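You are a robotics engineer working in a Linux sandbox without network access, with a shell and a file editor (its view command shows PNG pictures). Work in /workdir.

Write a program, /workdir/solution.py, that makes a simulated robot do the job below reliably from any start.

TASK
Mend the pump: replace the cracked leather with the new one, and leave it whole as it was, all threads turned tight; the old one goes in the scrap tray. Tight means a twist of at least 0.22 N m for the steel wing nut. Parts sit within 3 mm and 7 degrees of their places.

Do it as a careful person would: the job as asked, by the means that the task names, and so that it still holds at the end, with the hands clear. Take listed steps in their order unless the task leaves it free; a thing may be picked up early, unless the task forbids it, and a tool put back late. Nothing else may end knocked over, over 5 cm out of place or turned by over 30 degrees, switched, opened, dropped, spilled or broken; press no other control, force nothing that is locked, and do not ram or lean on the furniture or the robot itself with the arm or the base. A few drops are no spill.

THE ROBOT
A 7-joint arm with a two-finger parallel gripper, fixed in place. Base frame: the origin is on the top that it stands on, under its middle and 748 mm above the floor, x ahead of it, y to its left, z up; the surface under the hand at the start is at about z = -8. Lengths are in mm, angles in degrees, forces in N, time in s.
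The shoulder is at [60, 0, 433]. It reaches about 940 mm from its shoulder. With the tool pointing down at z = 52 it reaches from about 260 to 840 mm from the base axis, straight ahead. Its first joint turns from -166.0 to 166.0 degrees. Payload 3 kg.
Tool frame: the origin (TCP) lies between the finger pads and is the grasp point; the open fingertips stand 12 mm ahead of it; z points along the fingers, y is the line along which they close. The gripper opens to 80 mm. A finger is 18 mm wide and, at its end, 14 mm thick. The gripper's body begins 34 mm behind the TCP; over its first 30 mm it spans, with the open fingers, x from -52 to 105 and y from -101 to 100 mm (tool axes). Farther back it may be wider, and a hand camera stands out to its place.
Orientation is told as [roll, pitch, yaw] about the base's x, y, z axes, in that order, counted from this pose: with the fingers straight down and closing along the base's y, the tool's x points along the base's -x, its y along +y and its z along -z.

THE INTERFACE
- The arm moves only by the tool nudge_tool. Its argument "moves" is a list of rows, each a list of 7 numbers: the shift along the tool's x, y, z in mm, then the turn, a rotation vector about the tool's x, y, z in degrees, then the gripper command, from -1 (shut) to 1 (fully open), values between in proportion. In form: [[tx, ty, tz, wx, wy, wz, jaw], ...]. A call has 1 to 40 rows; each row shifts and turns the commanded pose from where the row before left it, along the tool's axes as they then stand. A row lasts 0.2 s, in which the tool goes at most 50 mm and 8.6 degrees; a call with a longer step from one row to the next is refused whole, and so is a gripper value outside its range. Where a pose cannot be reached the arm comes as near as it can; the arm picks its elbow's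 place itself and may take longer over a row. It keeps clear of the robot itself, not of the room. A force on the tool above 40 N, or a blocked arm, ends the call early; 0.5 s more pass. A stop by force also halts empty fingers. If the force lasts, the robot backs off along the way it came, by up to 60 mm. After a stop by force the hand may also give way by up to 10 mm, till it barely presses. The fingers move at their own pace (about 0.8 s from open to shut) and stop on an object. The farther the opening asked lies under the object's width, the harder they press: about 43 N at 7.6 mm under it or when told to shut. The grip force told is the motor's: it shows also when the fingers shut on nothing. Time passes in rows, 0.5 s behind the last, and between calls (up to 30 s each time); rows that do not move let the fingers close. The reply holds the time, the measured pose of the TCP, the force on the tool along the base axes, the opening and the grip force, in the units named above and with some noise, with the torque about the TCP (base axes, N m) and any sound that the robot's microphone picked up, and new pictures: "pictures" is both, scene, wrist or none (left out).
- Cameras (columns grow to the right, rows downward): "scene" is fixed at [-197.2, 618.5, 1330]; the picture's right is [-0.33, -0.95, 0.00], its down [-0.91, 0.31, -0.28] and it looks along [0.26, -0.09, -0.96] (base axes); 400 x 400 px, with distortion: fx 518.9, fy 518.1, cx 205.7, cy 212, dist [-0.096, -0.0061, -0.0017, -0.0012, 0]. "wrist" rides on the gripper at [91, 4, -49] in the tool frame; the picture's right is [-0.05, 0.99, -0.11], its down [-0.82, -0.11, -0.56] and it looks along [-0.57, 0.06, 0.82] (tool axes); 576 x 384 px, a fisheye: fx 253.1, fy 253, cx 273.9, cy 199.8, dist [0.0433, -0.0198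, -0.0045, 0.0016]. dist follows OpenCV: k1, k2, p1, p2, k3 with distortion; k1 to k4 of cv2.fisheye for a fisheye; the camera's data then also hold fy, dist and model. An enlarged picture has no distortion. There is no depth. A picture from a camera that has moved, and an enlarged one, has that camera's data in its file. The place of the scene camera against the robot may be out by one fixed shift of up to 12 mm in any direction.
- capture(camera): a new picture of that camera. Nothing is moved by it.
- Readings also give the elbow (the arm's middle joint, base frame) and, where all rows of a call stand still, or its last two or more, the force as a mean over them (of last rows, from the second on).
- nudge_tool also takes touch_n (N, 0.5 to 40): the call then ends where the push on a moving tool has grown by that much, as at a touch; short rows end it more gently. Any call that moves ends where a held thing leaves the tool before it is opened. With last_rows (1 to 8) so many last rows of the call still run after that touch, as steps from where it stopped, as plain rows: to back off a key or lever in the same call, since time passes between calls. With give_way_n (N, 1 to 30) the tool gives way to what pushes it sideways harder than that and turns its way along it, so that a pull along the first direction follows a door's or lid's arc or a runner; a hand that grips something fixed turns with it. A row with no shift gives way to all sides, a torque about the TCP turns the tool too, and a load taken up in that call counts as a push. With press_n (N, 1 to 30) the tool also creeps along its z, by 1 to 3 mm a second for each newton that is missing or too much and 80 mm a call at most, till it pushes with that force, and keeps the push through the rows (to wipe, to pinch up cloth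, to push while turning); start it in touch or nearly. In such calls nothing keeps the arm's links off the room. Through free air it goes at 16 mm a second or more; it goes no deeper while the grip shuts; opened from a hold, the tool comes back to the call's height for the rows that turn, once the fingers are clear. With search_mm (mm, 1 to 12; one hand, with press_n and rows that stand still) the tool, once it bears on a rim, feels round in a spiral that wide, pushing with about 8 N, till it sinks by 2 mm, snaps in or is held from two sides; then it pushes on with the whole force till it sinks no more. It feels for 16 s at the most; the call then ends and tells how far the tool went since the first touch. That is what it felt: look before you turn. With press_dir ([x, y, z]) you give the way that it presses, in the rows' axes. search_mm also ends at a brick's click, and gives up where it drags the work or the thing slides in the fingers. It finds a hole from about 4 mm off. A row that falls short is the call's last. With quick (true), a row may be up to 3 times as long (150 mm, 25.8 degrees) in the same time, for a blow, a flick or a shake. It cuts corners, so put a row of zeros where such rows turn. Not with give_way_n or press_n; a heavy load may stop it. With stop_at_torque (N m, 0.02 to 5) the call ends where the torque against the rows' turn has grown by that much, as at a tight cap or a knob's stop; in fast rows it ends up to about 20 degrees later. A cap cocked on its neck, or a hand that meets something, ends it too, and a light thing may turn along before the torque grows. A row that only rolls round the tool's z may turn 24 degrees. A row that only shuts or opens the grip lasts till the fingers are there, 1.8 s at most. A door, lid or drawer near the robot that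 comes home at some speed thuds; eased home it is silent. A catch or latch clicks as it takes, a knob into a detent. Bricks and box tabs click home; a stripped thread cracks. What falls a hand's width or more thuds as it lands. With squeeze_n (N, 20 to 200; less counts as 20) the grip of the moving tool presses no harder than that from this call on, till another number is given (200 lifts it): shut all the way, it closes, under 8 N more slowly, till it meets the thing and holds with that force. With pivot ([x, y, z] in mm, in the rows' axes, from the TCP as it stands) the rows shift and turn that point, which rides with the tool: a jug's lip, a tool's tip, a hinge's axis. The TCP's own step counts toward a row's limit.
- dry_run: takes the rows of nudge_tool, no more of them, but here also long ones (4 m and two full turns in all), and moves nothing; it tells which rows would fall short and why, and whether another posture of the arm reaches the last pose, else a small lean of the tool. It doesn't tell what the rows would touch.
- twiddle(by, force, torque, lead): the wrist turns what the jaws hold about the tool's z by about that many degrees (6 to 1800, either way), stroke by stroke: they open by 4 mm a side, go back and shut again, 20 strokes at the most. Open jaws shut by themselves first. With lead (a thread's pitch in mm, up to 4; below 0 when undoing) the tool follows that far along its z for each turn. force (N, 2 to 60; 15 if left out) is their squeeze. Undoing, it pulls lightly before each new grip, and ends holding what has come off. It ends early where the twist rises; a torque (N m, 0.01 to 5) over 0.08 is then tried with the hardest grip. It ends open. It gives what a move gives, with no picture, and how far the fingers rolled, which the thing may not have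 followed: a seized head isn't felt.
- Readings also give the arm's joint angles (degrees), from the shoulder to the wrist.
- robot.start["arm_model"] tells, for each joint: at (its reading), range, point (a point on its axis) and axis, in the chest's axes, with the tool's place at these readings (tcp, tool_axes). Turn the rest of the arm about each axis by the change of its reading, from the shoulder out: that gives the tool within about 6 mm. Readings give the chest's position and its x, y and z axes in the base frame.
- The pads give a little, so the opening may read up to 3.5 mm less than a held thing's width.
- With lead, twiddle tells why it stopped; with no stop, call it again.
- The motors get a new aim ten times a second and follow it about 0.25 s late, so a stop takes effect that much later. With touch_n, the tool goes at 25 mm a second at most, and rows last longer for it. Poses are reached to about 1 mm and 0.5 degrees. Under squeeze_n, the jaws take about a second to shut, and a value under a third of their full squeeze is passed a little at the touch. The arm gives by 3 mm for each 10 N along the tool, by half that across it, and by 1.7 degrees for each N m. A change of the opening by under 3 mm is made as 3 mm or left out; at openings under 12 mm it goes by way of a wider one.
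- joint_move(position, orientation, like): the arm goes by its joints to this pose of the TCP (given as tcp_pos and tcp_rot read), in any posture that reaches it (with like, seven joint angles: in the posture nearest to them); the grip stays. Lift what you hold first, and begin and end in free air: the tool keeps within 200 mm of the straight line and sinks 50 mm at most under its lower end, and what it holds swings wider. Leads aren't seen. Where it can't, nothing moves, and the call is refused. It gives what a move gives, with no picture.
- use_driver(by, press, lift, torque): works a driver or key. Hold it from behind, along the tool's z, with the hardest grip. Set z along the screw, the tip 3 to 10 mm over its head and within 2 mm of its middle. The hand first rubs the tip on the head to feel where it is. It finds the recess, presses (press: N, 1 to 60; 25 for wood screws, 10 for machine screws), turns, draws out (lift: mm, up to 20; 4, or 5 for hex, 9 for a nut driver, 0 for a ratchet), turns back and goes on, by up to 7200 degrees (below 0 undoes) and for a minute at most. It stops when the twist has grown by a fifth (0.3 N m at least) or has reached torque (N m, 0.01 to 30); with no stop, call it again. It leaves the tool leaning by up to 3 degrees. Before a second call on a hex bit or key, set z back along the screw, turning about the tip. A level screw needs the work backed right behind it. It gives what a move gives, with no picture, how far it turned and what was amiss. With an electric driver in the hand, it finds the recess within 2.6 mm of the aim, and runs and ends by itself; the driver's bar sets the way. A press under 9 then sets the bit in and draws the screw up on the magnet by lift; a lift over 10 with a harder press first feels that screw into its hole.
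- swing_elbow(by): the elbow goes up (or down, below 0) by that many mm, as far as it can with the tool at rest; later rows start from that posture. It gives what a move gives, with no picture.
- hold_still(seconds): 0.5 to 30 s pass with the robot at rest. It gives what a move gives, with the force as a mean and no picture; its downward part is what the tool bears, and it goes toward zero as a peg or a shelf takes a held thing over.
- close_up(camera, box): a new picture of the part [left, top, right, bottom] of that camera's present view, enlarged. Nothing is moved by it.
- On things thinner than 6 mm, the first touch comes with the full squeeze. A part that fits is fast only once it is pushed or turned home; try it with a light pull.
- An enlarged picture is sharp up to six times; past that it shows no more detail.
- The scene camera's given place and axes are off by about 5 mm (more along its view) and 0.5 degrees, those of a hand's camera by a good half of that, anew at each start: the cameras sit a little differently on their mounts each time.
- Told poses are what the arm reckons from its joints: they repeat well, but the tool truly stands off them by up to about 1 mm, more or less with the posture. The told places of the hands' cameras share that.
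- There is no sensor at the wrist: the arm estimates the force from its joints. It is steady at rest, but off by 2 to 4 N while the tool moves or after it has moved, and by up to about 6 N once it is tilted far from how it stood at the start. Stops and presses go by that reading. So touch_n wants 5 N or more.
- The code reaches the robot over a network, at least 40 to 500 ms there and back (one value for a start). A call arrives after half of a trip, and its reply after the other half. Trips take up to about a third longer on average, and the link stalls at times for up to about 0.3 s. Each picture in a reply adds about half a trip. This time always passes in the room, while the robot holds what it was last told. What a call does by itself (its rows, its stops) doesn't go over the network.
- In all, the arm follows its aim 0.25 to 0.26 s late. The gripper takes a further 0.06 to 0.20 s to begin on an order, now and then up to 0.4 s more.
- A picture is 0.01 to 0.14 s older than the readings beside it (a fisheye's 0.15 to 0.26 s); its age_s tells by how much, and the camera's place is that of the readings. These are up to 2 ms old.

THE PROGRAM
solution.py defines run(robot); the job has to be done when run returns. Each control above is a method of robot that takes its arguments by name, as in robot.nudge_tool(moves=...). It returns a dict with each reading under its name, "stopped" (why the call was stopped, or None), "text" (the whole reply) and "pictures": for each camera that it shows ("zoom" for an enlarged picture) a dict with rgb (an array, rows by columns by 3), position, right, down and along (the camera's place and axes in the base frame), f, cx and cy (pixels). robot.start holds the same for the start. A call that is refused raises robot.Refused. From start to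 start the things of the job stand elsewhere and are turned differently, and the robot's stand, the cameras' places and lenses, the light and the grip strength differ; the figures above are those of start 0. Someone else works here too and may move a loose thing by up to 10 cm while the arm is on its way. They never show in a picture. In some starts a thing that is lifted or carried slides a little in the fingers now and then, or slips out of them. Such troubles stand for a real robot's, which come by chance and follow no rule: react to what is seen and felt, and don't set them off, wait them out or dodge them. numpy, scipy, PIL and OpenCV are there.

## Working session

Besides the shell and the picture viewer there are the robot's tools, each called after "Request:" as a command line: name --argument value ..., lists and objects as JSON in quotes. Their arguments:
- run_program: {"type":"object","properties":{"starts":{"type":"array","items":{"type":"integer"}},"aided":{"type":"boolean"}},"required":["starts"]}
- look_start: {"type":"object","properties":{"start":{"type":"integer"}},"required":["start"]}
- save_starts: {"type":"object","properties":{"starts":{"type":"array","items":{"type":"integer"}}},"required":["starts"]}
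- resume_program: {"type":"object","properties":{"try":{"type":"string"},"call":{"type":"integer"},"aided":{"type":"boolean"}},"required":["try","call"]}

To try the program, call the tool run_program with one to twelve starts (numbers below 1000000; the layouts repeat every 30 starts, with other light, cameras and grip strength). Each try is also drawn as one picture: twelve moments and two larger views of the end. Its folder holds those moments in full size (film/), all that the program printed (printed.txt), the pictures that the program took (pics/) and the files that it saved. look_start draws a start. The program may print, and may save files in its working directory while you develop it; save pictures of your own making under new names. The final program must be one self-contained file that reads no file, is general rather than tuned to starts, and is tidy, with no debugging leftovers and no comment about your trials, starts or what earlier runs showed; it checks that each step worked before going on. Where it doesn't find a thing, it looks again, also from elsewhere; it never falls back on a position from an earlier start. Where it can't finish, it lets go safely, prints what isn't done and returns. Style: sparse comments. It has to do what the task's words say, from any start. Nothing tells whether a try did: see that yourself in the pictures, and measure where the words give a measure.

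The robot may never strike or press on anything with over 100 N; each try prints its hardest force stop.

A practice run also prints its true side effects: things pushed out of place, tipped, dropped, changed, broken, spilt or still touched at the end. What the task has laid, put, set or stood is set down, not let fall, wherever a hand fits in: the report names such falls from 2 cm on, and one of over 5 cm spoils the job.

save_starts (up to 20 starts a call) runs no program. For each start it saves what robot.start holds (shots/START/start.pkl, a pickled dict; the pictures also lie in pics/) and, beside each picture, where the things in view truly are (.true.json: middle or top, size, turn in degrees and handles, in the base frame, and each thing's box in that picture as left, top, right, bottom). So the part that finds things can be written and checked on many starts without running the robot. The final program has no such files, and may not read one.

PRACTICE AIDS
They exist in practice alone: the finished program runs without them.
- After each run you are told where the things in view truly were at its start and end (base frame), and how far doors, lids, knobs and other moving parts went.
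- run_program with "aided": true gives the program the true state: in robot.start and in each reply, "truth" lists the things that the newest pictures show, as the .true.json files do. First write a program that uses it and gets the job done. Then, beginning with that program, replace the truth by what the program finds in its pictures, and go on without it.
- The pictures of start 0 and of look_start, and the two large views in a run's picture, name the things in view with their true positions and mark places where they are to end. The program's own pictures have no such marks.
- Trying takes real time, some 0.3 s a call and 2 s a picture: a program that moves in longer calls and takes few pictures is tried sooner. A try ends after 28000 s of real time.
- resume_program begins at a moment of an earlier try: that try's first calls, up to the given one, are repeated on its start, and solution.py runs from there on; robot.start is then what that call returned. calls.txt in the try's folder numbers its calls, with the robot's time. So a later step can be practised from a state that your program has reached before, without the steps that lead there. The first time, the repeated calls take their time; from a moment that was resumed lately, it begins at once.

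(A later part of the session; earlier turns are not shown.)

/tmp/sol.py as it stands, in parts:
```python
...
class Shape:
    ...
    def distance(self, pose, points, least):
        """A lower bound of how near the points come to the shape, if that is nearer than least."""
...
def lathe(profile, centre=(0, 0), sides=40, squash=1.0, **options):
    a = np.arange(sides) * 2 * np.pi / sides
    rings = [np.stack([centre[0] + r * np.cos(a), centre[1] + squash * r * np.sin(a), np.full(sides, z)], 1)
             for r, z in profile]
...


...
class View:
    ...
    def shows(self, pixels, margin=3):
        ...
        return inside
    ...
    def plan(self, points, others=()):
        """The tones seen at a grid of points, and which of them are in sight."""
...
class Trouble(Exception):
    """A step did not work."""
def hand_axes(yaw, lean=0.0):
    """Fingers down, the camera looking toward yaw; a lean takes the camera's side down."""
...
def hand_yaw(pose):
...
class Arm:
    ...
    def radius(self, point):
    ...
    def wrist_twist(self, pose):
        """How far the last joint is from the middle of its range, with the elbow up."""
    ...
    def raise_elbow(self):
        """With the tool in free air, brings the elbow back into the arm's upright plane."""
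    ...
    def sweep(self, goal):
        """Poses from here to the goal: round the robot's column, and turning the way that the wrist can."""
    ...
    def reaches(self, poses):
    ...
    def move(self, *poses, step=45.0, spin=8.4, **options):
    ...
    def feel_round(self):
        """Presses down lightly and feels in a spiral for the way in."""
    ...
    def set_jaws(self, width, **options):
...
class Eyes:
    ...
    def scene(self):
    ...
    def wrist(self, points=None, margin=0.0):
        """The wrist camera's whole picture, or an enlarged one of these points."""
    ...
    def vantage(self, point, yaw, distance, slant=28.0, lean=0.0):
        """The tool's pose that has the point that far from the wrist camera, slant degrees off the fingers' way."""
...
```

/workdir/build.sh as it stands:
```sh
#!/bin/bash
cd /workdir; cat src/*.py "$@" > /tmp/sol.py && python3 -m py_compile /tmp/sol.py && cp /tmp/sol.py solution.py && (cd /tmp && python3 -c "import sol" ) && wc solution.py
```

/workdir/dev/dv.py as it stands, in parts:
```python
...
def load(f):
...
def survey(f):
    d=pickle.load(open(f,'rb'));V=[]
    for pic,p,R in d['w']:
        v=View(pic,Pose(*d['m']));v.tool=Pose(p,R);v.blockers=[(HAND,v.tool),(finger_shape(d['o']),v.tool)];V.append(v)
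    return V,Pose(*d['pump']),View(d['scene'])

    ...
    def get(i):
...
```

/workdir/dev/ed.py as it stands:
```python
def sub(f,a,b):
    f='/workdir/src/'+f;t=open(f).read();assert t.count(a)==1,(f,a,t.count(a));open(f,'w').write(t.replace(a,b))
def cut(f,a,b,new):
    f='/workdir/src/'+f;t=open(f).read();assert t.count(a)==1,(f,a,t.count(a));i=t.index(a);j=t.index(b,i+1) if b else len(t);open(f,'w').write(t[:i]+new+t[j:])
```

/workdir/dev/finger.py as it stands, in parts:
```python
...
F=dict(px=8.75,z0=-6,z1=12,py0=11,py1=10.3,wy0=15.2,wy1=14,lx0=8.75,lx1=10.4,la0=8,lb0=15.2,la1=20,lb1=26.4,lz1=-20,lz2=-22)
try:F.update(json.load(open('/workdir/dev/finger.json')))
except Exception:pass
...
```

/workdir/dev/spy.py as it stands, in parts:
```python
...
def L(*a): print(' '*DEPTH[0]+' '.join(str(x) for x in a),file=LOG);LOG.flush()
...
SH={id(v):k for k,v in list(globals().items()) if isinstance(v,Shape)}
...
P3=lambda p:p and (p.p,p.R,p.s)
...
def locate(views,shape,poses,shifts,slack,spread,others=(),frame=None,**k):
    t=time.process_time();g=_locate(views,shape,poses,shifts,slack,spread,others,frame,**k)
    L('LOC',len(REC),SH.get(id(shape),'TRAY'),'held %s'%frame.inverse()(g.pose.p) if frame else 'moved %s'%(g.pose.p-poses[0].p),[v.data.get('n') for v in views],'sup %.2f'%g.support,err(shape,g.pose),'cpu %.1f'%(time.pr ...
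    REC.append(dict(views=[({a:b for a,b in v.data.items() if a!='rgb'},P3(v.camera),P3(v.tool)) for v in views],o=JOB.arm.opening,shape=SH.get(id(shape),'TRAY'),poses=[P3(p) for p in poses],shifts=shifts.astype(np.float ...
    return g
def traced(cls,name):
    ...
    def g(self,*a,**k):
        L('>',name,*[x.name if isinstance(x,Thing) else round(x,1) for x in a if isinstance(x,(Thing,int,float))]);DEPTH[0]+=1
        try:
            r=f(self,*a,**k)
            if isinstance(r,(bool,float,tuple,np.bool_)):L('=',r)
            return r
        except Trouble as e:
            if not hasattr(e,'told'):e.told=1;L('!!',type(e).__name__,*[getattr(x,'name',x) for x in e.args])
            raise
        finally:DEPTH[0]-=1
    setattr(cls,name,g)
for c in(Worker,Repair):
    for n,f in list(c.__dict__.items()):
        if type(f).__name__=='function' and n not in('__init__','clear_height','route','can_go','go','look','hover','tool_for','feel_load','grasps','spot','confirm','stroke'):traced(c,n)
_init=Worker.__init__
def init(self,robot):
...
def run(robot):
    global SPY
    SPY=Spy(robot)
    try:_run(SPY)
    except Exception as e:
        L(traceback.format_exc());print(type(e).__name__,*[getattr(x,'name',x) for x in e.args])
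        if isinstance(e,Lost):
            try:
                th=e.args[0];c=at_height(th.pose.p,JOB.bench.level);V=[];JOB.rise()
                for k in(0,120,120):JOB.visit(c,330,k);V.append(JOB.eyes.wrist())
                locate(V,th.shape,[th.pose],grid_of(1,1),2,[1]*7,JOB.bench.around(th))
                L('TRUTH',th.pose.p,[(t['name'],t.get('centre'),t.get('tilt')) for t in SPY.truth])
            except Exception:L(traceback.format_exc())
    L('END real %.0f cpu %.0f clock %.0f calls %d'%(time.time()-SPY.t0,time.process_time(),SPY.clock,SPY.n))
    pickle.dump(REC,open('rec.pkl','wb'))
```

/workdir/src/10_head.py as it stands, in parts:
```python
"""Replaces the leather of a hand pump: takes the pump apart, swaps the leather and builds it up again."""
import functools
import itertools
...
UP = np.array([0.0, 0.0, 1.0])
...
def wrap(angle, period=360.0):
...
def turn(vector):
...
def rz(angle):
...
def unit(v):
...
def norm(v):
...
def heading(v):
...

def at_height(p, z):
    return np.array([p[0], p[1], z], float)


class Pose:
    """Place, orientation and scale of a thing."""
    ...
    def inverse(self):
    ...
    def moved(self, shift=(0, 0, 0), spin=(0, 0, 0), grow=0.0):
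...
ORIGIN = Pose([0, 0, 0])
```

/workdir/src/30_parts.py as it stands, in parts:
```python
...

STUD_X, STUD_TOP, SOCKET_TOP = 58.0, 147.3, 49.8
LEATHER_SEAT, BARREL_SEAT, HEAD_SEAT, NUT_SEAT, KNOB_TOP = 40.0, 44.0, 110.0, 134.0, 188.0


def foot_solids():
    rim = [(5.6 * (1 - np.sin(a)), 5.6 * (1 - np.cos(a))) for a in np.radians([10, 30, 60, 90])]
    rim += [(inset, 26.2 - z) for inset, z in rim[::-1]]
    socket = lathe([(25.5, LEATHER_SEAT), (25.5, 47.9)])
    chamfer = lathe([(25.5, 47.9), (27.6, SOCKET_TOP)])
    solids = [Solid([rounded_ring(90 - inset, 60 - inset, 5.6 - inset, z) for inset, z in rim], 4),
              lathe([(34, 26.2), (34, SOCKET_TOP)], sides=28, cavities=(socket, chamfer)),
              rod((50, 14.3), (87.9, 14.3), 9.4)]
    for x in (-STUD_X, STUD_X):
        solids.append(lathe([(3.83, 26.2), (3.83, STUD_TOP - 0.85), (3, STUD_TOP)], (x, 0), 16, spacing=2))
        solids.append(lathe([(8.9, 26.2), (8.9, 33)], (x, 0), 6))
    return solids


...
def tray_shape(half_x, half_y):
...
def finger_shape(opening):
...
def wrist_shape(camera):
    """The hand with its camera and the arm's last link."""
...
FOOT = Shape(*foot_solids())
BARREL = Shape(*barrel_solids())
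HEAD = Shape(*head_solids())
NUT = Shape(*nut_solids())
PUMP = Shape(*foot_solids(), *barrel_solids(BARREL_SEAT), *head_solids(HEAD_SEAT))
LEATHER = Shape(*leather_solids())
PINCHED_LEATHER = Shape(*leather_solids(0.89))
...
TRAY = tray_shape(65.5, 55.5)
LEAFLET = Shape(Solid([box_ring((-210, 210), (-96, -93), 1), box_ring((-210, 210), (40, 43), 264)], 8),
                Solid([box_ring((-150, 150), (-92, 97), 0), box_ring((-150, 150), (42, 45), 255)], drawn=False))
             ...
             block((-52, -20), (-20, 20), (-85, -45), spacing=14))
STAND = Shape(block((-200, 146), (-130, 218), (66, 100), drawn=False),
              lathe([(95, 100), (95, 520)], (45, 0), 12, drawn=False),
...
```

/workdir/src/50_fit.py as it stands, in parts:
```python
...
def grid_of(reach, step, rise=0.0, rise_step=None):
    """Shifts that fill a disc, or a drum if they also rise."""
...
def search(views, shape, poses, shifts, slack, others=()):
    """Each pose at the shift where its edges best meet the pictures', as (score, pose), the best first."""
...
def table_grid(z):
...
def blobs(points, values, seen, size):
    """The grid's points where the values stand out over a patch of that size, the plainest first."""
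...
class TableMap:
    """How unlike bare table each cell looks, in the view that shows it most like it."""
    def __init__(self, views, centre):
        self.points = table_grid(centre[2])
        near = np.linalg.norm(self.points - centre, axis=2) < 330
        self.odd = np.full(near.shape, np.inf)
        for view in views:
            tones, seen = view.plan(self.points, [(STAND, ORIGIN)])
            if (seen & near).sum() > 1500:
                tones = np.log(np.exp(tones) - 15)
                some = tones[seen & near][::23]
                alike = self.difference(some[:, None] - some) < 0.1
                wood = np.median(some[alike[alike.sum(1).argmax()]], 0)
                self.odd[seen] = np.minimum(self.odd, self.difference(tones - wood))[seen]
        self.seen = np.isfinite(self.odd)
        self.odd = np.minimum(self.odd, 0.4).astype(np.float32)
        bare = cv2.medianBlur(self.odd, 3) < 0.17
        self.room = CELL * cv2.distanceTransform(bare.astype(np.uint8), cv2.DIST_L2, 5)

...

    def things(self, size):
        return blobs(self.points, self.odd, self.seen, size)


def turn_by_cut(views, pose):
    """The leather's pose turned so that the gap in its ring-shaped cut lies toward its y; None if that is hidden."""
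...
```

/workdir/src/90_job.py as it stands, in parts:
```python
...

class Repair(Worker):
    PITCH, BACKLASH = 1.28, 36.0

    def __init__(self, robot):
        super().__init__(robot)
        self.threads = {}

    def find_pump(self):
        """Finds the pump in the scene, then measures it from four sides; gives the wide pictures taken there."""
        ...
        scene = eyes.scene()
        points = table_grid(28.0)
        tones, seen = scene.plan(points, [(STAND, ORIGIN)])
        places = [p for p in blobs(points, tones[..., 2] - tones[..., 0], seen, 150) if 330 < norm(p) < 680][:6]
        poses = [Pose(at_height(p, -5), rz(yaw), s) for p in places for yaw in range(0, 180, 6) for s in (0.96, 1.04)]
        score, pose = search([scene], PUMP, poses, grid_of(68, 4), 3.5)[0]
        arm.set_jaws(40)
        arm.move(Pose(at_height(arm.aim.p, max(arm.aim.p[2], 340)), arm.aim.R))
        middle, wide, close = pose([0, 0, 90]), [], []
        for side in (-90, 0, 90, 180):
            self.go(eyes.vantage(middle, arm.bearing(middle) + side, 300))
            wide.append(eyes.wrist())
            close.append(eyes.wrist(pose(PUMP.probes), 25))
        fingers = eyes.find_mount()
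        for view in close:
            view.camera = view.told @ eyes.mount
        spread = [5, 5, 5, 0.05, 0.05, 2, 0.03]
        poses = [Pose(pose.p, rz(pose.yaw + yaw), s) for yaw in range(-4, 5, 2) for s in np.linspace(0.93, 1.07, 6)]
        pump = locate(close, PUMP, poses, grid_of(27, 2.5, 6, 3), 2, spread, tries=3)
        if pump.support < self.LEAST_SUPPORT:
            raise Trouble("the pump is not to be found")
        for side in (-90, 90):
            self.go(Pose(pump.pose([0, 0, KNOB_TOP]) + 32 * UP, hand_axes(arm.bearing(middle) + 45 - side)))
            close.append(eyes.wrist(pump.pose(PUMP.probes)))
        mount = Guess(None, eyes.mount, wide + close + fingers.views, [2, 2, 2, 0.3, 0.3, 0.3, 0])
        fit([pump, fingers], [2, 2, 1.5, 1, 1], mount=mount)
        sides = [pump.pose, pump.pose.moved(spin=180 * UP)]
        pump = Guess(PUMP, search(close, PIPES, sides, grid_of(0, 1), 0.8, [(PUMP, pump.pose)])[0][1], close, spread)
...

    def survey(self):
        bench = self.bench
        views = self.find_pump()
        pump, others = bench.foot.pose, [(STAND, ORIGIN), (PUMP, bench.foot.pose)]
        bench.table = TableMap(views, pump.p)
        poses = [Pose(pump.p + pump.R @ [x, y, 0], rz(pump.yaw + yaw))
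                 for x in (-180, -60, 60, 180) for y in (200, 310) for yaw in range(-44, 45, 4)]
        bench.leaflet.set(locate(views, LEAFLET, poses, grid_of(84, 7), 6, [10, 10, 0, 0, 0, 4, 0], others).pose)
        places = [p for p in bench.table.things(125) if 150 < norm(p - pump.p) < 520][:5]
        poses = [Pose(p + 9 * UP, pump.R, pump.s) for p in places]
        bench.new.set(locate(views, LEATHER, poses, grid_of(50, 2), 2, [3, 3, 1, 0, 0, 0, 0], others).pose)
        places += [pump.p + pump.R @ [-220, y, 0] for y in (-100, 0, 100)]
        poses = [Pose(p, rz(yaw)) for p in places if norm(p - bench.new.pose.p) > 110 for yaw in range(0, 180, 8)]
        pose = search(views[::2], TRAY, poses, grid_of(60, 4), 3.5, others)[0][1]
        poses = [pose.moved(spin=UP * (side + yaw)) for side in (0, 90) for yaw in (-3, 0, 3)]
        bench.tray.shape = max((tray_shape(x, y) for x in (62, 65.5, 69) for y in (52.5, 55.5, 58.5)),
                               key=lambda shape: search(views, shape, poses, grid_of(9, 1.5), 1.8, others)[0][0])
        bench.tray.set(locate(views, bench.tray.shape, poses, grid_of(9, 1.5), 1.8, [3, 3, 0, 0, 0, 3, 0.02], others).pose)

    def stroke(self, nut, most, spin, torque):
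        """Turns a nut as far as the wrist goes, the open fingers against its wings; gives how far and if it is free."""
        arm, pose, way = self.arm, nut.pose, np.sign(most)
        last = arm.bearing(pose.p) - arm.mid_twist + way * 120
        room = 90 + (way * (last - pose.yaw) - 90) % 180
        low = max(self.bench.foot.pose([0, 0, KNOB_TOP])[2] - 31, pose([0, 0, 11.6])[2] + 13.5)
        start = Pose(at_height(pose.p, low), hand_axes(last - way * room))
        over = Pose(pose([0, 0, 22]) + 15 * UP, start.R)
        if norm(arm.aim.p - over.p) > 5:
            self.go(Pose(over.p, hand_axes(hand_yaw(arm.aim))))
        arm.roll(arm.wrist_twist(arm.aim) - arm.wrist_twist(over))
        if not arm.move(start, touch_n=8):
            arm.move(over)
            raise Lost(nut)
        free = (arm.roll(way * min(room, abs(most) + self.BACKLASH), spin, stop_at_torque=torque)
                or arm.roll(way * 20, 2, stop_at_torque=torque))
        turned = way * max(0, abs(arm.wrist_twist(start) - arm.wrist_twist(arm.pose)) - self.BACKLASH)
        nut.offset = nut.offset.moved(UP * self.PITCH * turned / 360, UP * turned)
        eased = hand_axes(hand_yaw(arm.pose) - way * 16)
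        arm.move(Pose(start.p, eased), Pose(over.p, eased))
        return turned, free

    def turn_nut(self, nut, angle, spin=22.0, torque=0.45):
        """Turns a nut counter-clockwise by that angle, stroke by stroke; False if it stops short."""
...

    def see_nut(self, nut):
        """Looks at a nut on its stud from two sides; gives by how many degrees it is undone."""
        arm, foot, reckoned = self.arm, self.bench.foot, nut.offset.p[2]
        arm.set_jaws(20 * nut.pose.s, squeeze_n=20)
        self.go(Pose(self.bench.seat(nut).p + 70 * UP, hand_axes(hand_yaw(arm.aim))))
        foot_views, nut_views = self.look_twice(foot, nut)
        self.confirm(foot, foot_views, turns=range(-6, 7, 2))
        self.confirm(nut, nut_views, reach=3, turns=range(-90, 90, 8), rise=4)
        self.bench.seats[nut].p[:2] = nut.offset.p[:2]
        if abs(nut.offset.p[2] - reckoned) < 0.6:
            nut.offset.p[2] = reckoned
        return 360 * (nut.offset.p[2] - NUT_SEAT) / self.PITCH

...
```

```bash
cd /workdir && grep -h -A3 -E "> lift (26|14) 15" runs/027_start*/log.txt | grep -E "^ *= " | sort | uniq -c; cp -r src /tmp/src_027 && cat > src/75_bench.py <<'E'
# ---------------------------------------------------------------- what stands where

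class Thing:
    """sharp: the share of its edges that pictures show; pinch, width: where the pads take it and how wide it is
    there; period: the turn after which it looks the same, 0 if round; lies: how far it is tipped when fallen over."""

    def __init__(self, name, shape, sharp, pinch=0.0, width=0.0, period=360, lies=()):
        self.name, self.shape, self.sharp = name, shape, sharp
        self.pinch, self.width, self.period, self.lies = pinch, width, period, lies
        self.carrier = self.offset = None

    @property
    def pose(self):
        return self.carrier.pose @ self.offset if self.carrier else self.offset

    @property
    def middle(self):
        return self.pose(self.shape.middle)

    def set(self, pose, carrier=None):
        self.carrier, self.offset = carrier, carrier.pose.inverse() @ pose if carrier else pose

    def handle(self, pose):
        """The point to pinch and the width there; a fallen nut is taken across its wings."""
        pinch, width = (14, NUT_SPAN) if self.shape is NUT and pose.tilt > 45 else (self.pinch, self.width)
        return pose([0, 0, pinch]), width * pose.s

    def resting(self, place, R):
        """The pose in which it has its middle over that place and touches down at that height."""
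        pose = Pose([0, 0, 0], R, self.pose.s)
        return pose.moved(place - at_height(pose(self.shape.middle), pose(self.shape.corners)[:, 2].min()))


class Bench:
    def __init__(self):
        self.foot = Thing("pump's foot", FOOT, 0.5)
        self.barrel = Thing("barrel", BARREL, 0.67, 66, 50, 0, (90,))
        self.head = Thing("pump's head", HEAD, 0.62, 63, 28, 360, (-104, -57, 20, 75))
        self.nuts = [Thing(f"{which} wing nut", NUT, 0.75, 8, 18, 180, (90, 125)) for which in ("first", "second")]
        self.old, self.new = (Thing(f"{which} leather", LEATHER, 0.72, 17, 18, 0, (15, 30, 134, 180))
                              for which in ("cracked", "new"))
        self.tray = Thing("scrap tray", TRAY, 0.32, period=180)
        self.leaflet = Thing("leaflet", LEAFLET, 0.55)
        self.things = [self.foot, self.barrel, self.head, *self.nuts, self.old, self.new, self.tray, self.leaflet]
        self.seats = {self.old: Pose([0, 0, LEATHER_SEAT]), self.new: Pose([0, 0, LEATHER_SEAT]),
                      self.barrel: Pose([0, 0, BARREL_SEAT]), self.head: Pose([0, 0, HEAD_SEAT]),
                      self.nuts[0]: Pose([STUD_X, 0, NUT_SEAT]), self.nuts[1]: Pose([-STUD_X, 0, NUT_SEAT])}
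        self.table = None

    @property
    def level(self):
        return self.foot.pose.p[2] if self.foot.pose else 0.0

    def seat(self, thing):
        return self.foot.pose @ self.seats[thing]

    def depth(self, thing):
        """How far a part goes into the socket or over the studs."""
        mouth = {HEAD: STUD_TOP - PLATE_BOTTOM, NUT: STUD_TOP}.get(thing.shape, SOCKET_TOP)
        return (mouth - self.seats[thing].p[2]) * self.foot.pose.s

    def is_in_pump(self, thing, pose):
        if thing not in self.seats:
            return False
        shift = pose.p - self.seat(thing).p
        return norm(shift[:2]) < 3 and -4 < shift[2] < self.depth(thing) and pose.tilt < 8

    def around(self, *left_out):
        return [(thing.shape, thing.pose) for thing in self.things if thing.pose and thing not in left_out]

    def clearance(self, shape, pose, others, enough):
        """How far a shape keeps from the table and the others, up to enough."""
        probes = pose(shape.probes)
        least = min(enough, probes[:, 2].min() - self.level)
        for other, place in others:
            if norm(pose(shape.middle) - place(other.middle)) < pose.s * shape.radius + place.s * other.radius + least:
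                least = shape.distance(pose, place(other.probes), other.distance(place, probes, least))
        return least

    def free_spots(self, thing):
        """Places of bare table with room for a thing, those in front of the pump first."""
        room = thing.shape.radius + 10
        spots = self.table.points[::3, ::3][self.table.room[::3, ::3] >= np.clip(room, 45, 60)]
        for shape, pose in self.around(self.leaflet, thing):
            spots = spots[np.linalg.norm((spots - pose(shape.middle))[:, :2], axis=1) > 0.85 * (room + shape.radius) + 8]
        return spots[np.argsort(np.linalg.norm(spots - self.foot.pose([-40, -150, 0]), axis=1))]


E
cat > src/80_worker.py <<'E'
# ---------------------------------------------------------------- getting about and looking

class Lost(Trouble):
    def __init__(self, thing):
        super().__init__(f"the {thing.name} is not where it should be")
        self.thing = thing


class Looker:
    MARGIN, CEILING = 15.0, 420.0
    KNOWN, FOUND = 0.55, 0.72  # how much of a thing's usual support confirms it, and finds it anew

    def __init__(self, robot):
        self.arm = Arm(robot)
        self.eyes = Eyes(robot, self.arm)
        self.bench = Bench()
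        self.wrist = wrist_shape(self.eyes.bracket)
        self.load = None

    def lifted_clear(self, tool):
        """This pose, raised until the hand and its load are well clear of all things."""
        others = self.bench.around(self.load)
        bodies = [(finger_shape(round(self.arm.opening)), ORIGIN), (self.wrist, ORIGIN)]
        if self.load:
            bodies.insert(0, (self.load.shape, self.load.offset))
        while tool.p[2] < self.CEILING and any(
                self.bench.clearance(shape, tool @ offset, others, self.MARGIN) < self.MARGIN for shape, offset in bodies):
            tool = tool.moved(10 * UP)
        return tool

    def hover(self, tool):
        """The pose from which the hand goes straight to this one."""
        return self.lifted_clear(tool @ Pose([0, 0, -45]))

    def route(self, goal):
        way = self.arm.sweep(goal)
        z = np.array([self.lifted_clear(pose).p[2] for pose in way])
        z = np.maximum(z, maximum_filter1d(z * (z > [pose.p[2] for pose in way]), 3))
        z = np.minimum(np.maximum.accumulate(z), np.maximum.accumulate(z[::-1])[::-1])
        return [*[Pose(at_height(pose.p, height), pose.R) for pose, height in zip(way, z)], goal]

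    def can_go(self, goal, *onward):
        return self.arm.reaches([*self.route(goal), *onward])

    def go(self, goal):
        if not self.arm.move(*self.route(goal), step=50):
            raise Trouble("the hand was stopped on its way")
        if norm(self.arm.pose.p - goal.p) > 6:
            raise Trouble("the arm does not reach")

    def rise(self):
        """Goes up into free air and straightens the arm."""
        out = (self.arm.aim.p - self.arm.shoulder) * [1, 1, 0]
        place = self.arm.shoulder + unit(out) * np.clip(norm(out), 380, 640)
        self.go(Pose(at_height(place, self.bench.level + 310), hand_axes(hand_yaw(self.arm.aim))))
        self.arm.raise_elbow()

    def visit(self, point, distance, turned=0.0):
        """Brings the camera before a point, the hand turned from now by about that much either way."""
        goals = []
        for (lean, slant), change in itertools.product(((0, 18), (5, 35), (25, 35)), range(-150, 181, 30)):
            goal = self.eyes.vantage(point, hand_yaw(self.arm.aim) + change, distance, slant, lean)
            if abs(self.arm.wrist_twist(goal)) < 150 and self.arm.radius(goal.p) > 265:
                goals.append((abs(abs(change) - turned) + lean + slant, goal))
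        for _, goal in sorted(goals, key=lambda pair: pair[0]):
            goal = self.lifted_clear(goal)
            if self.can_go(goal):
                return self.go(goal)
        raise Trouble("the arm finds no place to look from")

    def picture(self, points=None, margin=0.0):
        view = self.eyes.wrist(points, margin)
        view.blockers.append((STAND, ORIGIN))
        if self.load:
            view.blockers.append((self.load.shape, self.load.pose))
        return view

    def look(self, thing, reach=8.0):
        return self.picture(thing.pose(thing.shape.probes), reach + 4)

    def look_twice(self, *things):
        """For each thing two pictures, with the hand turned in between: the camera's errors then cancel."""
        first = [self.look(thing) for thing in things]
        self.go(self.lifted_clear(self.arm.aim.moved(spin=UP * np.copysign(150, self.arm.wrist_twist(self.arm.aim)))))
        return [[view, self.look(thing)] for view, thing in zip(first, things)]

    def measure(self, thing, views, reach=8.0, turns=(-6, 0, 6), rise=0.0):
        """The pose of a thing that is within reach of where it is thought to be."""
        slack = max(0.9, reach / 30, thing.shape.radius / 90)
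        spin = 5 if thing.period or thing.pose.tilt > 8 else 0
        poses = [thing.pose.moved(spin=UP * angle) for angle in (turns if spin else (0,))]
        guess = locate(views, thing.shape, poses, grid_of(reach, 1.1 * slack, rise), slack,
                       [reach / 3, reach / 3, rise / 2, 0, 0, spin, 0], self.bench.around(thing, self.load))
        if guess.support < self.KNOWN * thing.sharp:
            raise Lost(thing)
        return guess.pose

    def confirm(self, thing, views=None, **options):
        thing.set(self.measure(thing, views or [self.look(thing)], **options), thing.carrier)

    def examine(self, thing, place):
        """Looks from two sides whether the thing stands or lies about that place; gives its pose or None."""
        shape, views = thing.shape, []
        for turned in (0, 120):
            self.visit(place + shape.middle * UP, 190 + shape.radius, turned)
            views.append(self.picture([place + shape.middle * UP], 55 + shape.radius))
        slack = max(2.2, shape.radius / 30)
        shifts, others = grid_of(55, 1.1 * slack, 5, 4.5), self.bench.around(thing, self.load)
        for twin in (pose for other, pose in others if other is shape):
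            shifts = shifts[np.linalg.norm(place + shifts - twin.p, axis=1) > 20]
        step = np.degrees(2.4 * slack / shape.radius)
        standing = [rz(yaw) for yaw in np.arange(0, thing.period or 1, step)]
        fallen = [rz(yaw) @ turn([tilt, 0, 0]) for tilt in thing.lies for yaw in np.arange(0, 360, step)]
        guesses = []
        for turns, tip in ((standing, 0), (fallen, 6)):
            if turns and not any(guess.support > 0.9 * thing.sharp for guess in guesses):
                guesses.append(locate(views, shape, [thing.resting(place, R) for R in turns], shifts, slack,
                                      [5, 5, 4, tip, tip, 8, 0], others, tries=4))
        best = max(guesses, key=lambda guess: guess.support)
        return best.pose if best.support > self.FOUND * thing.sharp else None

    def seek(self, thing):
        """Looks for a lost thing: at what stands out on the table, where it was, and on the tray and the pump."""
        bench, views = self.bench, []
        last = at_height(thing.pose.p, bench.level)
        for turned in (0, 120, 120):
            self.visit(last, 340, turned)
            views.append(self.picture())
            views[-1].blockers += [(other.shape, other.pose) for other in bench.things if thing not in (other, other.carrier)]
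        table = TableMap(views, last)
        places = [p + 4 * UP for p in table.things(1.7 * thing.shape.radius)
                  if norm(p - last) < 320 and bench.table.covers(p)][:3]
        ledges = [bench.foot.pose([x, y, SLAB_TOP]) for x in (-50, 50) for y in (-30, 30)] + [bench.tray.pose([0, 0, 4])]
        ledges += [bench.seat(part).p for part in (bench.new, bench.head, *bench.nuts)]
        places += sorted(ledges, key=lambda p: norm((p - last)[:2]))
        for place in [thing.pose.p, *places] if thing.carrier else [*places[:3], thing.pose.p, *places[3:]]:
            pose = self.examine(thing, place)
            if pose:
                return thing.set(pose, bench.foot if bench.is_in_pump(thing, pose) else None)
        raise Lost(thing)


# ---------------------------------------------------------------- taking and putting

class Handler(Looker):
    # How far the hand leans and how it is shifted, from the plainest hold to the one for the tightest corner.
    HOLDS = [(0, (0, 0, 0)), (0, (0, 0, 2.5)), (0, (0, 0, 5)), (12, (0, 0, -0.5)), (22, (0, 0, -1)),
             (30, (0, 0, -1.5)), (31, (-3, 0, -2)), (33, (-5, 0, -2))]
    FALLEN_HOLDS = [(lean, (0, 0, up)) for lean in (-48, -40, 26, -26, 14, -14, 0) for up in (0, 2, 4, 6)]

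    def __init__(self, robot):
        super().__init__(robot)
        self.gape = 40.0

    def grasps(self, thing, pose, target, lean=0, shift=(0, 0, 0)):
        """Tool poses that take the thing at that pose and leave room to put it at the target, the roomiest first."""
        others, (point, width), rated = self.bench.around(thing), thing.handle(pose), []
        yaws = pose.yaw + np.arange(0, 360, 180 if thing.shape is NUT else 6)
        if 8 < pose.tilt < 172:
            yaws = heading(pose.R[:, 2]) + np.array([0, 180] if lean == 0 else [180 * (lean > 0)])
        for yaw in yaws:
            R = hand_axes(yaw, lean)
            tool = Pose(point + rz(yaw) @ shift - 6 * R[:, 2], R)
            ends = [tool, target @ pose.inverse() @ tool] if target else [tool]
            twist = max(abs(self.arm.wrist_twist(end)) for end in ends)
            body = [self.bench.clearance(self.wrist, end, others, 25) for end in ends]
            tips = min(self.bench.clearance(finger_shape(round(width + 11)), end, others, 8) for end in ends)
            stand = STAND.distance(ORIGIN, tool(self.wrist.probes), 30)
            if twist < 155 and min(body) > 2 and tips > 0.5 and stand > -6:
                change = abs(self.arm.wrist_twist(tool) - self.arm.wrist_twist(self.arm.aim))
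                rated.append((min(*body, 14) + sum(body) / 20 + tips + stand / 2 - (twist + change) / 150, tool))
        return [tool for _, tool in sorted(rated, key=lambda pair: -pair[0])]

    def plan_grasp(self, thing, target=None):
        """The tool's pose against the thing, or None; the hand may lean if the thing is only to be moved aside."""
        holds = self.HOLDS[:1] if target else self.HOLDS
        if thing.pose.tilt > 8:
            holds = [hold for hold in self.FALLEN_HOLDS if abs(hold[0]) < thing.pose.tilt + 6 and not target]
        for lean, shift in holds:
            for tool in self.grasps(thing, thing.pose, target, lean, shift)[:4]:
                if self.can_go(self.hover(tool), tool):
                    return thing.pose.inverse() @ tool
        return None

    def take(self, thing, grasp=None):
        grasp = grasp or self.plan_grasp(thing)
        if not grasp:
            raise Trouble(f"the hand cannot get at the {thing.name}")
        self.gape = thing.handle(thing.pose)[1] + 11
        self.arm.set_jaws(self.gape)
        self.go(self.hover(thing.pose @ grasp))
        self.confirm(thing)
        tool = thing.pose @ grasp
        self.arm.move(tool.moved(tool.R[:, 2] * (self.arm.aim.p[2] - tool.p[2]) / tool.R[2, 2]))
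        if not self.arm.move(tool, touch_n=8) and norm(self.arm.pose.p - tool.p) > 2.5:
            self.arm.move(self.hover(tool))
            raise Trouble(f"the hand does not get down to the {thing.name}")
        self.arm.set_jaws(0, squeeze_n=60)
        if not -17 < self.arm.opening - self.gape < -7:
            self.draw_back()
            raise Trouble(f"the fingers miss the {thing.name}")
        self.load = thing
        thing.set(thing.pose, self.arm)

    def draw_back(self):
        self.arm.set_jaws(self.gape)
        self.arm.move(self.arm.aim @ Pose([0, 0, -20]), self.hover(self.arm.aim), step=15)

    def let_go(self, height, carrier=None):
        """Opens and draws back; the load is taken to stand upright at that height."""
        thing, pose, self.load = self.load, self.load.pose, None
        thing.set(Pose(at_height(pose.p, height), upright(pose.R), pose.s), carrier)
        self.draw_back()

    def feel_load(self):
        thing = self.load
        if thing and self.arm.opening < 2:
            self.let_go(self.bench.level)
            raise Lost(thing)

    def see_load(self):
        """Measures how the load sits in the fingers: straight in the pads' grooves, unless it shows otherwise."""
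        self.feel_load()
        thing = self.load
        view = self.eyes.wrist(thing.pose(thing.shape.probes), 20)
        shape = PINCHED_LEATHER if thing.shape is LEATHER else thing.shape
        facing = Pose([0, 0, 0], rz(0 if thing.period else heading(thing.offset.R[1]) - 90))
        held, spin = thing.offset @ facing, 5 if thing.period else 0

        def best(offsets, sideways, spread):
            shifts = np.array(list(itertools.product(sideways, (0,), range(-3, 10)))) @ view.tool.R.T
            return locate([view], shape, [view.tool @ offset for offset in offsets], shifts, 0.9, spread,
                          self.bench.around(thing), view.tool)

        guess = best([Pose([0, 0, 0], turn([0, tip, 0])) @ held for tip in range(-18, 19, 6)], range(-6, 7),
                     [1.5, 0.5, 1.5, 0.5, 4, spin, 0])
        if held.tilt > 170:
            straight = best([Pose(held.p * UP, rz(held.yaw + angle) @ turn([180, 0, 0]), held.s)
                             for angle in range(-5 * spin, 5 * spin + 1, 5)], (0,), [0.02, 0.1, 2, 0, 0, spin, 0])
            guess = guess if guess.support > straight.support + 0.1 else straight
        if guess.support > self.KNOWN * thing.sharp:
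            thing.offset = view.tool.inverse() @ guess.pose @ facing.inverse()
        return guess.support > self.KNOWN * thing.sharp

    def tool_for(self, target):
        return target @ self.load.offset.inverse()

    def lower(self, target, slow=8.0):
        """Lowers the load until it bears; gives how far over the target that is."""
        tool = self.tool_for(target)
        if self.arm.aim.p[2] < tool.p[2] + slow + 2 or self.arm.move(tool.moved(slow * UP), touch_n=8):
            self.arm.move(tool.moved(-6 * UP), step=1.2, touch_n=6)
        self.feel_load()
        return self.arm.pose.p[2] - tool.p[2]

    def lift(self, height, pull):
        """Draws the load back along the fingers; False if something holds it against two such pulls."""
        goal = self.arm.aim @ Pose([0, 0, -height])
        for force in (pull, pull + 1):
            free = self.arm.move(goal, step=pull / 6, touch_n=force)
            self.feel_load()
            if free:
                return True
        return False

    def set_down(self, target):
        thing = self.load
        self.go(self.tool_for(target).moved(30 * UP))
        self.see_load()
        target = thing.resting(at_height(target(thing.shape.middle), target(thing.shape.corners)[:, 2].min()),
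                               target.R if self.arm.aim.tilt > 170 else thing.pose.R)
        self.arm.move(self.tool_for(target).moved(20 * UP))
        if abs(self.lower(target)) > 5:
            self.arm.move(self.arm.aim.moved(25 * UP))
            raise Trouble(f"the {thing.name} does not come to rest")
        self.let_go(target(thing.shape.corners)[:, 2].min())
        self.confirm(thing, [self.look(thing, 30)], reach=8 + target.tilt / 2)

    def park(self):
        """Stands the load where it can be fetched from; as upright as a leaning hand gets it clear of the table."""
        thing, bench = self.load, self.bench
        others = [(STAND, ORIGIN), *bench.around(thing)]
        tips = [turn(tip * thing.offset.R[1]) for tip in sorted(range(-120, 121, 3), key=abs)]
        tip = next(tip for tip in tips if self.tool_for(thing.resting(0 * UP, tip))(self.wrist.probes)[:, 2].min() > 5)
        for spot, change in itertools.product(bench.free_spots(thing)[:400], (0, 90, -90)):
            R = rz(self.arm.bearing(spot) - self.arm.bearing(thing.pose.p) + change) @ upright(thing.pose.R)
            target = thing.resting(spot, R @ tip)
            tool = self.tool_for(target)
            if (340 < self.arm.radius(spot) < 690 and abs(self.arm.wrist_twist(tool)) < 158
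                    and (change == 0 or tool.tilt < 170)
                    and min(bench.clearance(shape, tool, others, 12) for shape in (self.wrist, WRIST_SWING)) > 4.9
                    and (thing is not bench.new or len(self.grasps(thing, thing.resting(spot, R), bench.seat(thing))) > 5)
                    and self.can_go(tool)):
                return self.set_down(target)
        raise Trouble(f"there is no room for the {thing.name}")

    def insert(self, rest=0.0):
        """Puts the load into the pump, where it comes to rest that high over its seat."""
        thing, bench = self.load, self.bench
        for _ in range(3):
            self.go(self.hover(self.tool_for(bench.seat(thing))))
            foot = self.measure(bench.foot, [self.look(bench.foot)], turns=(-2, 0, 2))
            if norm(foot.p - bench.foot.pose.p) > 2.5 or abs(wrap(foot.yaw - bench.foot.pose.yaw)) > 1.5:
                bench.foot.set(foot)
            if not self.see_load() or thing.offset.tilt < 173:
                raise Trouble(f"the {thing.name} has shifted in the fingers")
            mouth, home = self.tool_for(bench.seat(thing).moved((bench.depth(thing) + 5) * UP)), bench.seat(thing).moved(rest * UP)
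            self.arm.move(Pose(at_height(mouth.p, self.arm.aim.p[2]), mouth.R))
            if self.lower(home, bench.depth(thing) - rest + 4) > 1.5:
                self.arm.feel_round()
                self.feel_load()
            if -4 < thing.pose.p[2] - home.p[2] < 1.5:
                return self.let_go(home.p[2], bench.foot)
            self.arm.move(self.hover(self.arm.aim), step=5, touch_n=15)
        raise Trouble(f"the {thing.name} does not go into its place")


E
cat > /tmp/e3.py <<'E'
import sys; sys.path.insert(0,'/workdir/dev')
from ed import *
sub('10_head.py','''def at_height(''','''def upright(R):
    """The orientation tipped the shortest way until its z points up."""
    axis = np.cross(R[:, 2], UP) + 1e-6 * R[:, 0]
    return turn(unit(axis) * np.degrees(np.arccos(np.clip(R[2, 2], -1, 1)))) @ R


def at_height(''')
sub('30_parts.py','''STUD_X, STUD_TOP, SOCKET_TOP = 58.0, 147.3, 49.8''','''SLAB_TOP, SOCKET_TOP, STUD_X, STUD_TOP, PLATE_BOTTOM, NUT_SPAN = 26.2, 49.8, 58.0, 147.3, 14.0, 41.6''')
sub('30_parts.py','110.0, 134.0, 188.0','110.0, 134.4, 188.0')
t=open('/workdir/src/30_parts.py').read();a,b=t.split('def foot_solids');open('/workdir/src/30_parts.py','w').write(a+'def foot_solids'+b.replace('26.2','SLAB_TOP'))
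sub('30_parts.py','''STAND = Shape(''','''WRIST_SWING = Shape(lathe([(110, -150), (150, -180), (150, -250)], sides=20))
STAND = Shape(''')
sub('50_fit.py','''    def things(self, size):''','''    def covers(self, point):
        """Whether the point lies on the table, as bare table close by shows."""
        return bool(np.any(self.room[np.linalg.norm(self.points - point, axis=2) < 110] > 30))

    def things(self, size):''')
cut('90_job.py','class Repair','        middle, wide, close =','''class Repair(Handler):
    PITCH, BACKLASH, TRIES = 1.28, 36.0, 6

    def __init__(self, robot):
        super().__init__(robot)
        self.lookouts = itertools.cycle((None, 70, 0, -70))
        self.threads = {}
        self.lost = []

    def sight_pump(self):
        """The pump's rough pose; when asked again, the wrist camera helps, from another place each time."""
        arm, bearing = self.arm, next(self.lookouts)
        views = [self.eyes.scene()]
        arm.set_jaws(40)
        arm.move(Pose(at_height(arm.aim.p, max(arm.aim.p[2], 340)), arm.aim.R))
        if bearing is not None:
            self.go(Pose(at_height(arm.shoulder + rz(bearing) @ [380, 0, 0], 420), hand_axes(bearing)))
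            views = [self.eyes.scene(), self.picture()]
        points, places = table_grid(SLAB_TOP), []
        for view in views:
            tones, seen = view.plan(points, [(STAND, ORIGIN)])
            places += [p for p in blobs(points, tones[..., 2] - tones[..., 0], seen, 150) if 300 < norm(p) < 720][:6]
        poses = [Pose(at_height(p, -5), rz(yaw), s) for p in places for yaw in range(0, 180, 6) for s in (0.96, 1.04)]
        return search(views, PUMP, poses, grid_of(68, 4), 3.5)[0][1]

    def find_pump(self):
        """Measures the pump from all sides, and the wrist camera's mount with it; gives the wide pictures taken."""
        arm, eyes, bench = self.arm, self.eyes, self.bench
        pose = self.sight_pump()
''')
sub('90_job.py','pump.support < self.LEAST_SUPPORT','pump.support < self.KNOWN * bench.foot.sharp')
sub('90_job.py','wide.append(eyes.wrist())','wide.append(self.picture())')
cut('90_job.py','    def survey(','    def stroke(','''    def find_things(self, views):
        """Places the leaflet, the new leather and the tray; gives those that the pictures leave in doubt."""
        bench, pump = self.bench, self.bench.foot.pose
        bench.table, others = TableMap(views, pump.p), [(PUMP, pump)]
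        poses = [Pose(pump.p + pump.R @ [x, y, 0], rz(pump.yaw + yaw))
                 for x in (-180, -60, 60, 180) for y in (200, 310) for yaw in range(-44, 45, 4)]
        leaflet = locate(views, LEAFLET, poses, grid_of(84, 7), 6, [10, 10, 0, 0, 0, 4, 0], others)
        places = [p for p in bench.table.things(125) if 150 < norm(p - pump.p) < 520][:len(views) + 1]
        poses = [Pose(p + 9 * UP, pump.R, pump.s) for p in places]
        leather = locate(views, LEATHER, poses, grid_of(50, 2), 2, [3, 3, 1, 0, 0, 0, 0], others)
        places += [pump.p + pump.R @ [-220, y, 0] for y in (-100, 0, 100)]
        poses = [Pose(p, rz(yaw)) for p in places if norm(p - leather.pose.p) > 110 for yaw in range(0, 180, 8)]
        pose = search(views[::2], TRAY, poses, grid_of(60, 4), 3.5, others)[0][1]
        poses = [pose.moved(spin=UP * (side + yaw)) for side in (0, 90) for yaw in (-3, 0, 3)]
        bench.tray.shape = max((tray_shape(x, y) for x in (62, 65.5, 69) for y in (52.5, 55.5, 58.5)),
                               key=lambda shape: search(views, shape, poses, grid_of(9, 1.5), 1.8, others)[0][0])
        tray = locate(views, bench.tray.shape, poses, grid_of(9, 1.5), 1.8, [3, 3, 0, 0, 0, 3, 0.02], others)
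        found = {bench.leaflet: leaflet, bench.new: leather, bench.tray: tray}
        for thing, guess in found.items():
            thing.set(guess.pose)
        return [thing for thing in (bench.new, bench.tray) if found[thing].support < 0.28]

    def survey(self):
        views = self.find_pump()
        for side in (1, -1, 0):
            missing = self.find_things(views)
            if not missing:
                return
            for turned in (0, 120) if side else ():
                self.visit(self.bench.foot.pose([side * 240, -40, 0]), 360, turned)
                views.append(self.picture())
        raise Trouble(f"the {missing[0].name} is not to be found")

''')
sub('90_job.py','''            raise Lost(nut)
        free =''','''            raise Trouble(f"the fingers do not get between the wings of the {nut.name}")
        free =''')
sub('90_job.py','''        arm.move(Pose(start.p, eased), Pose(over.p, eased))
''','''        if not arm.move(Pose(start.p, eased), Pose(over.p, eased)):
            arm.move(Pose(over.p, eased))
''')
cut('90_job.py','    def see_nut(',None,'''    def see_in_pump(self, thing, **options):
        foot_views, views = self.look_twice(self.bench.foot, thing)
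        self.confirm(self.bench.foot, foot_views, turns=range(-6, 7, 2))
        self.confirm(thing, views, reach=4, rise=4, **options)
        return views

    def see_nut(self, nut):
        """Looks at a nut on its stud; gives by how many degrees it is undone."""
        self.arm.set_jaws(30)
        self.go(Pose(self.bench.seat(nut).p + 70 * UP, hand_axes(hand_yaw(self.arm.aim))))
        self.arm.set_jaws(20 * nut.pose.s, squeeze_n=20)
        self.see_in_pump(nut, turns=range(-90, 90, 8))
        self.bench.seats[nut].p[:2] = nut.offset.p[:2]
        return 360 * (nut.offset.p[2] - NUT_SEAT) / self.PITCH

    def undo(self, nut):
        """Spins a nut part of the way, then goes on slowly and tries after each turn whether it lifts off."""
        self.rise()
        for _ in range(8):
            undone = self.see_nut(nut)
            if undone < 900:
                if self.turn_nut(nut, 30, 5, 1.4):
                    self.turn_nut(nut, 1130 - undone + wrap(undone - nut.offset.yaw + 30, 180))
                continue
            if not self.turn_nut(nut, 360 + wrap(20 - nut.offset.yaw, 180), 7):
                self.turn_nut(nut, -min(50, (nut.offset.yaw - 20) % 180), 5)
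            height, self.threads[nut] = nut.pose.p[2], nut.pose.p[2] - self.bench.seat(nut).p[2]
            self.rise()
            self.take(nut)
            if self.lift(4, 6) and self.lift(8, 8):
                return
            self.let_go(height, self.bench.foot)
        raise Trouble(f"the {nut.name} does not come off")

    def run_down(self, nut):
        """Turns a nut nearly down to the head: tightened before the other is there, it would tip the head."""
        for _ in range(8):
            left = self.see_nut(nut)
            if left < 250:
                return
            if left > 600:
                self.turn_nut(nut, -min(900, left - 400))
            else:
                self.turn_nut(nut, 130 - left, 7)
        raise Trouble(f"the {nut.name} does not run down its thread")

    def tighten(self, nut):
        self.rise()
        self.see_nut(nut)
        if self.turn_nut(nut, -720, 5) or abs(self.see_nut(nut)) > 400:
            raise Trouble(f"the {nut.name} does not get tight")

    def fetch(self, thing, target=None):
        """Takes a thing up, straight in the hand; where that can't be, it is first stood where there is room."""
        for _ in range(4):
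            self.rise()
            if not thing.carrier:
                self.visit(thing.middle, 250)
                view = self.look(thing, 15)
                self.confirm(thing, [view], reach=12)
            known = thing is not self.bench.new or self.see_cut(self.look(thing) if thing.carrier else view)
            grasp = known and self.plan_grasp(thing, target)
            height, carrier, stood = thing.pose.p[2], thing.carrier, thing.pose.tilt < 8
            self.take(thing, grasp)
            if not self.lift(self.bench.depth(thing) + 6 if carrier else 25 * (self.arm.aim.tilt < 175) + 5, 15):
                self.let_go(height, carrier)
                raise Trouble(f"the {thing.name} is stuck")
            if grasp and stood and self.arm.aim.tilt > 175:
                return
            self.park()
        raise Trouble(f"the hand finds no grip on the {thing.name}")

    def see_cut(self, *views):
        """Finds which way round the new leather lies; False if the pictures don't show it."""
        leather = self.bench.new
        pose = turn_by_cut(views, leather.pose) if leather.pose.tilt < 40 else None
        leather.set(pose or leather.pose, leather.carrier)
        return pose is not None

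    def take_off(self, thing):
        if thing.carrier and thing.shape is NUT:
            self.undo(thing)
        else:
            self.fetch(thing)
        self.park()

    def scrap(self, thing):
        tray = self.bench.tray
        self.fetch(thing)
        self.go(self.lifted_clear(Pose(tray.pose.p + 110 * UP, self.arm.aim.R)))
        self.confirm(tray, [self.picture()], reach=105, turns=range(-40, 41, 5))
        self.set_down(thing.resting(tray.pose([0, 0, 4]), upright(thing.pose.R)))

    def fit_part(self, thing):
        bench = self.bench
        self.fetch(thing, bench.seat(thing))
        self.insert()
        views = self.see_in_pump(thing)
        if thing is bench.new:
            self.see_cut(*views)
        off = bench.seat(thing).inverse() @ thing.pose
        if norm(off.p) > 2.5 or (abs(off.yaw) > 5 and thing is not bench.barrel):
            raise Trouble(f"the {thing.name} does not sit right")

    def fit_nut(self, nut):
        """Puts a nut on its stud, with the camera on the outer side, where the knob hides nothing."""
        self.fetch(nut)
        seat, foot = self.bench.seat(nut), self.bench.foot.pose
        twist = self.arm.wrist_twist(Pose(seat.p, hand_axes(heading(foot.p - seat.p))))
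        yaw = heading(foot.p - seat.p) + twist - np.clip(twist, -145, 145)
        self.bench.seats[nut].R = rz(yaw - hand_yaw(self.arm.pose) + nut.pose.yaw - foot.yaw)
        self.insert(self.threads[nut])

    def steps(self):
        bench = self.bench
        first, second = bench.nuts
        work = [*[("take off", self.take_off, thing) for thing in (first, second, bench.head, bench.barrel)],
                ("scrap", self.scrap, bench.old),
                *[("fit", self.fit_part, thing) for thing in (bench.new, bench.barrel, bench.head)],
                ("put on", self.fit_nut, first), ("run down", self.run_down, first),
                ("put on", self.fit_nut, second), ("run down", self.run_down, second),
                ("tighten", self.tighten, second), ("tighten", self.tighten, first), ("check", self.tighten, second)]
        return [("find the pump, the new leather and the tray", self.survey),
                *[(f"{verb} the {thing.name}", functools.partial(action, thing)) for verb, action, thing in work],
                ("take the hand away", self.rise)]

    def recover(self):
        """Empties the hand and finds what is lost, so that a step can begin again."""
        self.feel_load()
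        self.rise()
        if self.load:
            self.park()
        while self.lost:
            self.seek(self.lost[0])
            self.lost.pop(0)

    def attempt(self, step):
        for count in range(self.TRIES):
            try:
                if count:
                    self.recover()
                return step()
            except (Trouble, self.arm.robot.Refused) as trouble:
                if isinstance(trouble, Lost) and trouble.thing not in self.lost:
                    self.lost.append(trouble.thing)
                if count == self.TRIES - 1:
                    raise

    def stand_down(self):
        """Puts down what the hand holds, where it is if there is no better place, and takes the hand away."""
        with contextlib.suppress(Exception):
            if self.load:
                self.park()
        with contextlib.suppress(Exception):
            if self.load:
                self.lower(self.load.resting(at_height(self.load.middle, self.bench.level), self.load.pose.R))
                self.let_go(self.load.pose.p[2])
            self.rise()


def run(robot):
    repair = Repair(robot)
    steps = repair.steps()
    for done, (_, step) in enumerate(steps):
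        try:
            repair.attempt(step)
        except Exception as trouble:
            repair.stand_down()
            print(f"Stopped: {trouble}. Not done: {'; '.join(name for name, _ in steps[done:])}.")
            return
    print("The pump is mended: new leather in, both wing nuts tight, the cracked leather in the scrap tray.")
''')
sub('10_head.py','import functools','import contextlib\nimport functools')
sub('50_fit.py','tones, seen = view.plan(self.points, [(STAND, ORIGIN)])','tones, seen = view.plan(self.points)')
E
python3 /tmp/e3.py && python3 - <<'E'
t=open('/workdir/dev/spy.py').read()
t=t.replace("for c in(Worker,Repair)","for c in(Looker,Handler,Repair)").replace("Worker.__init__","Looker.__init__")
t=t.replace("'clear_height',","'lifted_clear','picture','measure','look_twice','steps','attempt','draw_back','see_in_pump',")
i=t.index("        if isinstance(e,Lost):");j=t.index("    L('END real")
t=t[:i]+t[j:]
t=t.replace("        except Trouble as e:\n            if not hasattr(e,'told'):e.told=1;L('!!',type(e).__name__,*[getattr(x,'name',x) for x in e.args])","        except Exception as e:\n            if not hasattr(e,'told'):\n                e.told=1;L('!!',type(e).__name__,e)\n                if not isinstance(e,Trouble):L(traceback.format_exc())")
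t=t.replace("o=JOB.arm.opening,","o=JOB.arm.opening,blockers=[[(SH.get(id(s),'TRAY'),P3(p)) for s,p in v.blockers[2:]] for v in views],")
open('/workdir/dev/spy.py','w').write(t)
t=open('/workdir/dev/dv.py').read()
t=t.replace("            V.append(v)\n        x.update","            if 'blockers' in x:v.blockers+=[(globals()[s],P(p)) for s,p in x['blockers'][len(V)]]\n            else:v.blockers+=[(STAND,ORIGIN)]\n            V.append(v)\n        x.update")
open('/workdir/dev/dv.py','w').write(t)
E
./build.sh dev/spy.py
```

```text
     27    = True
 1569  8706 78800 solution.py
```

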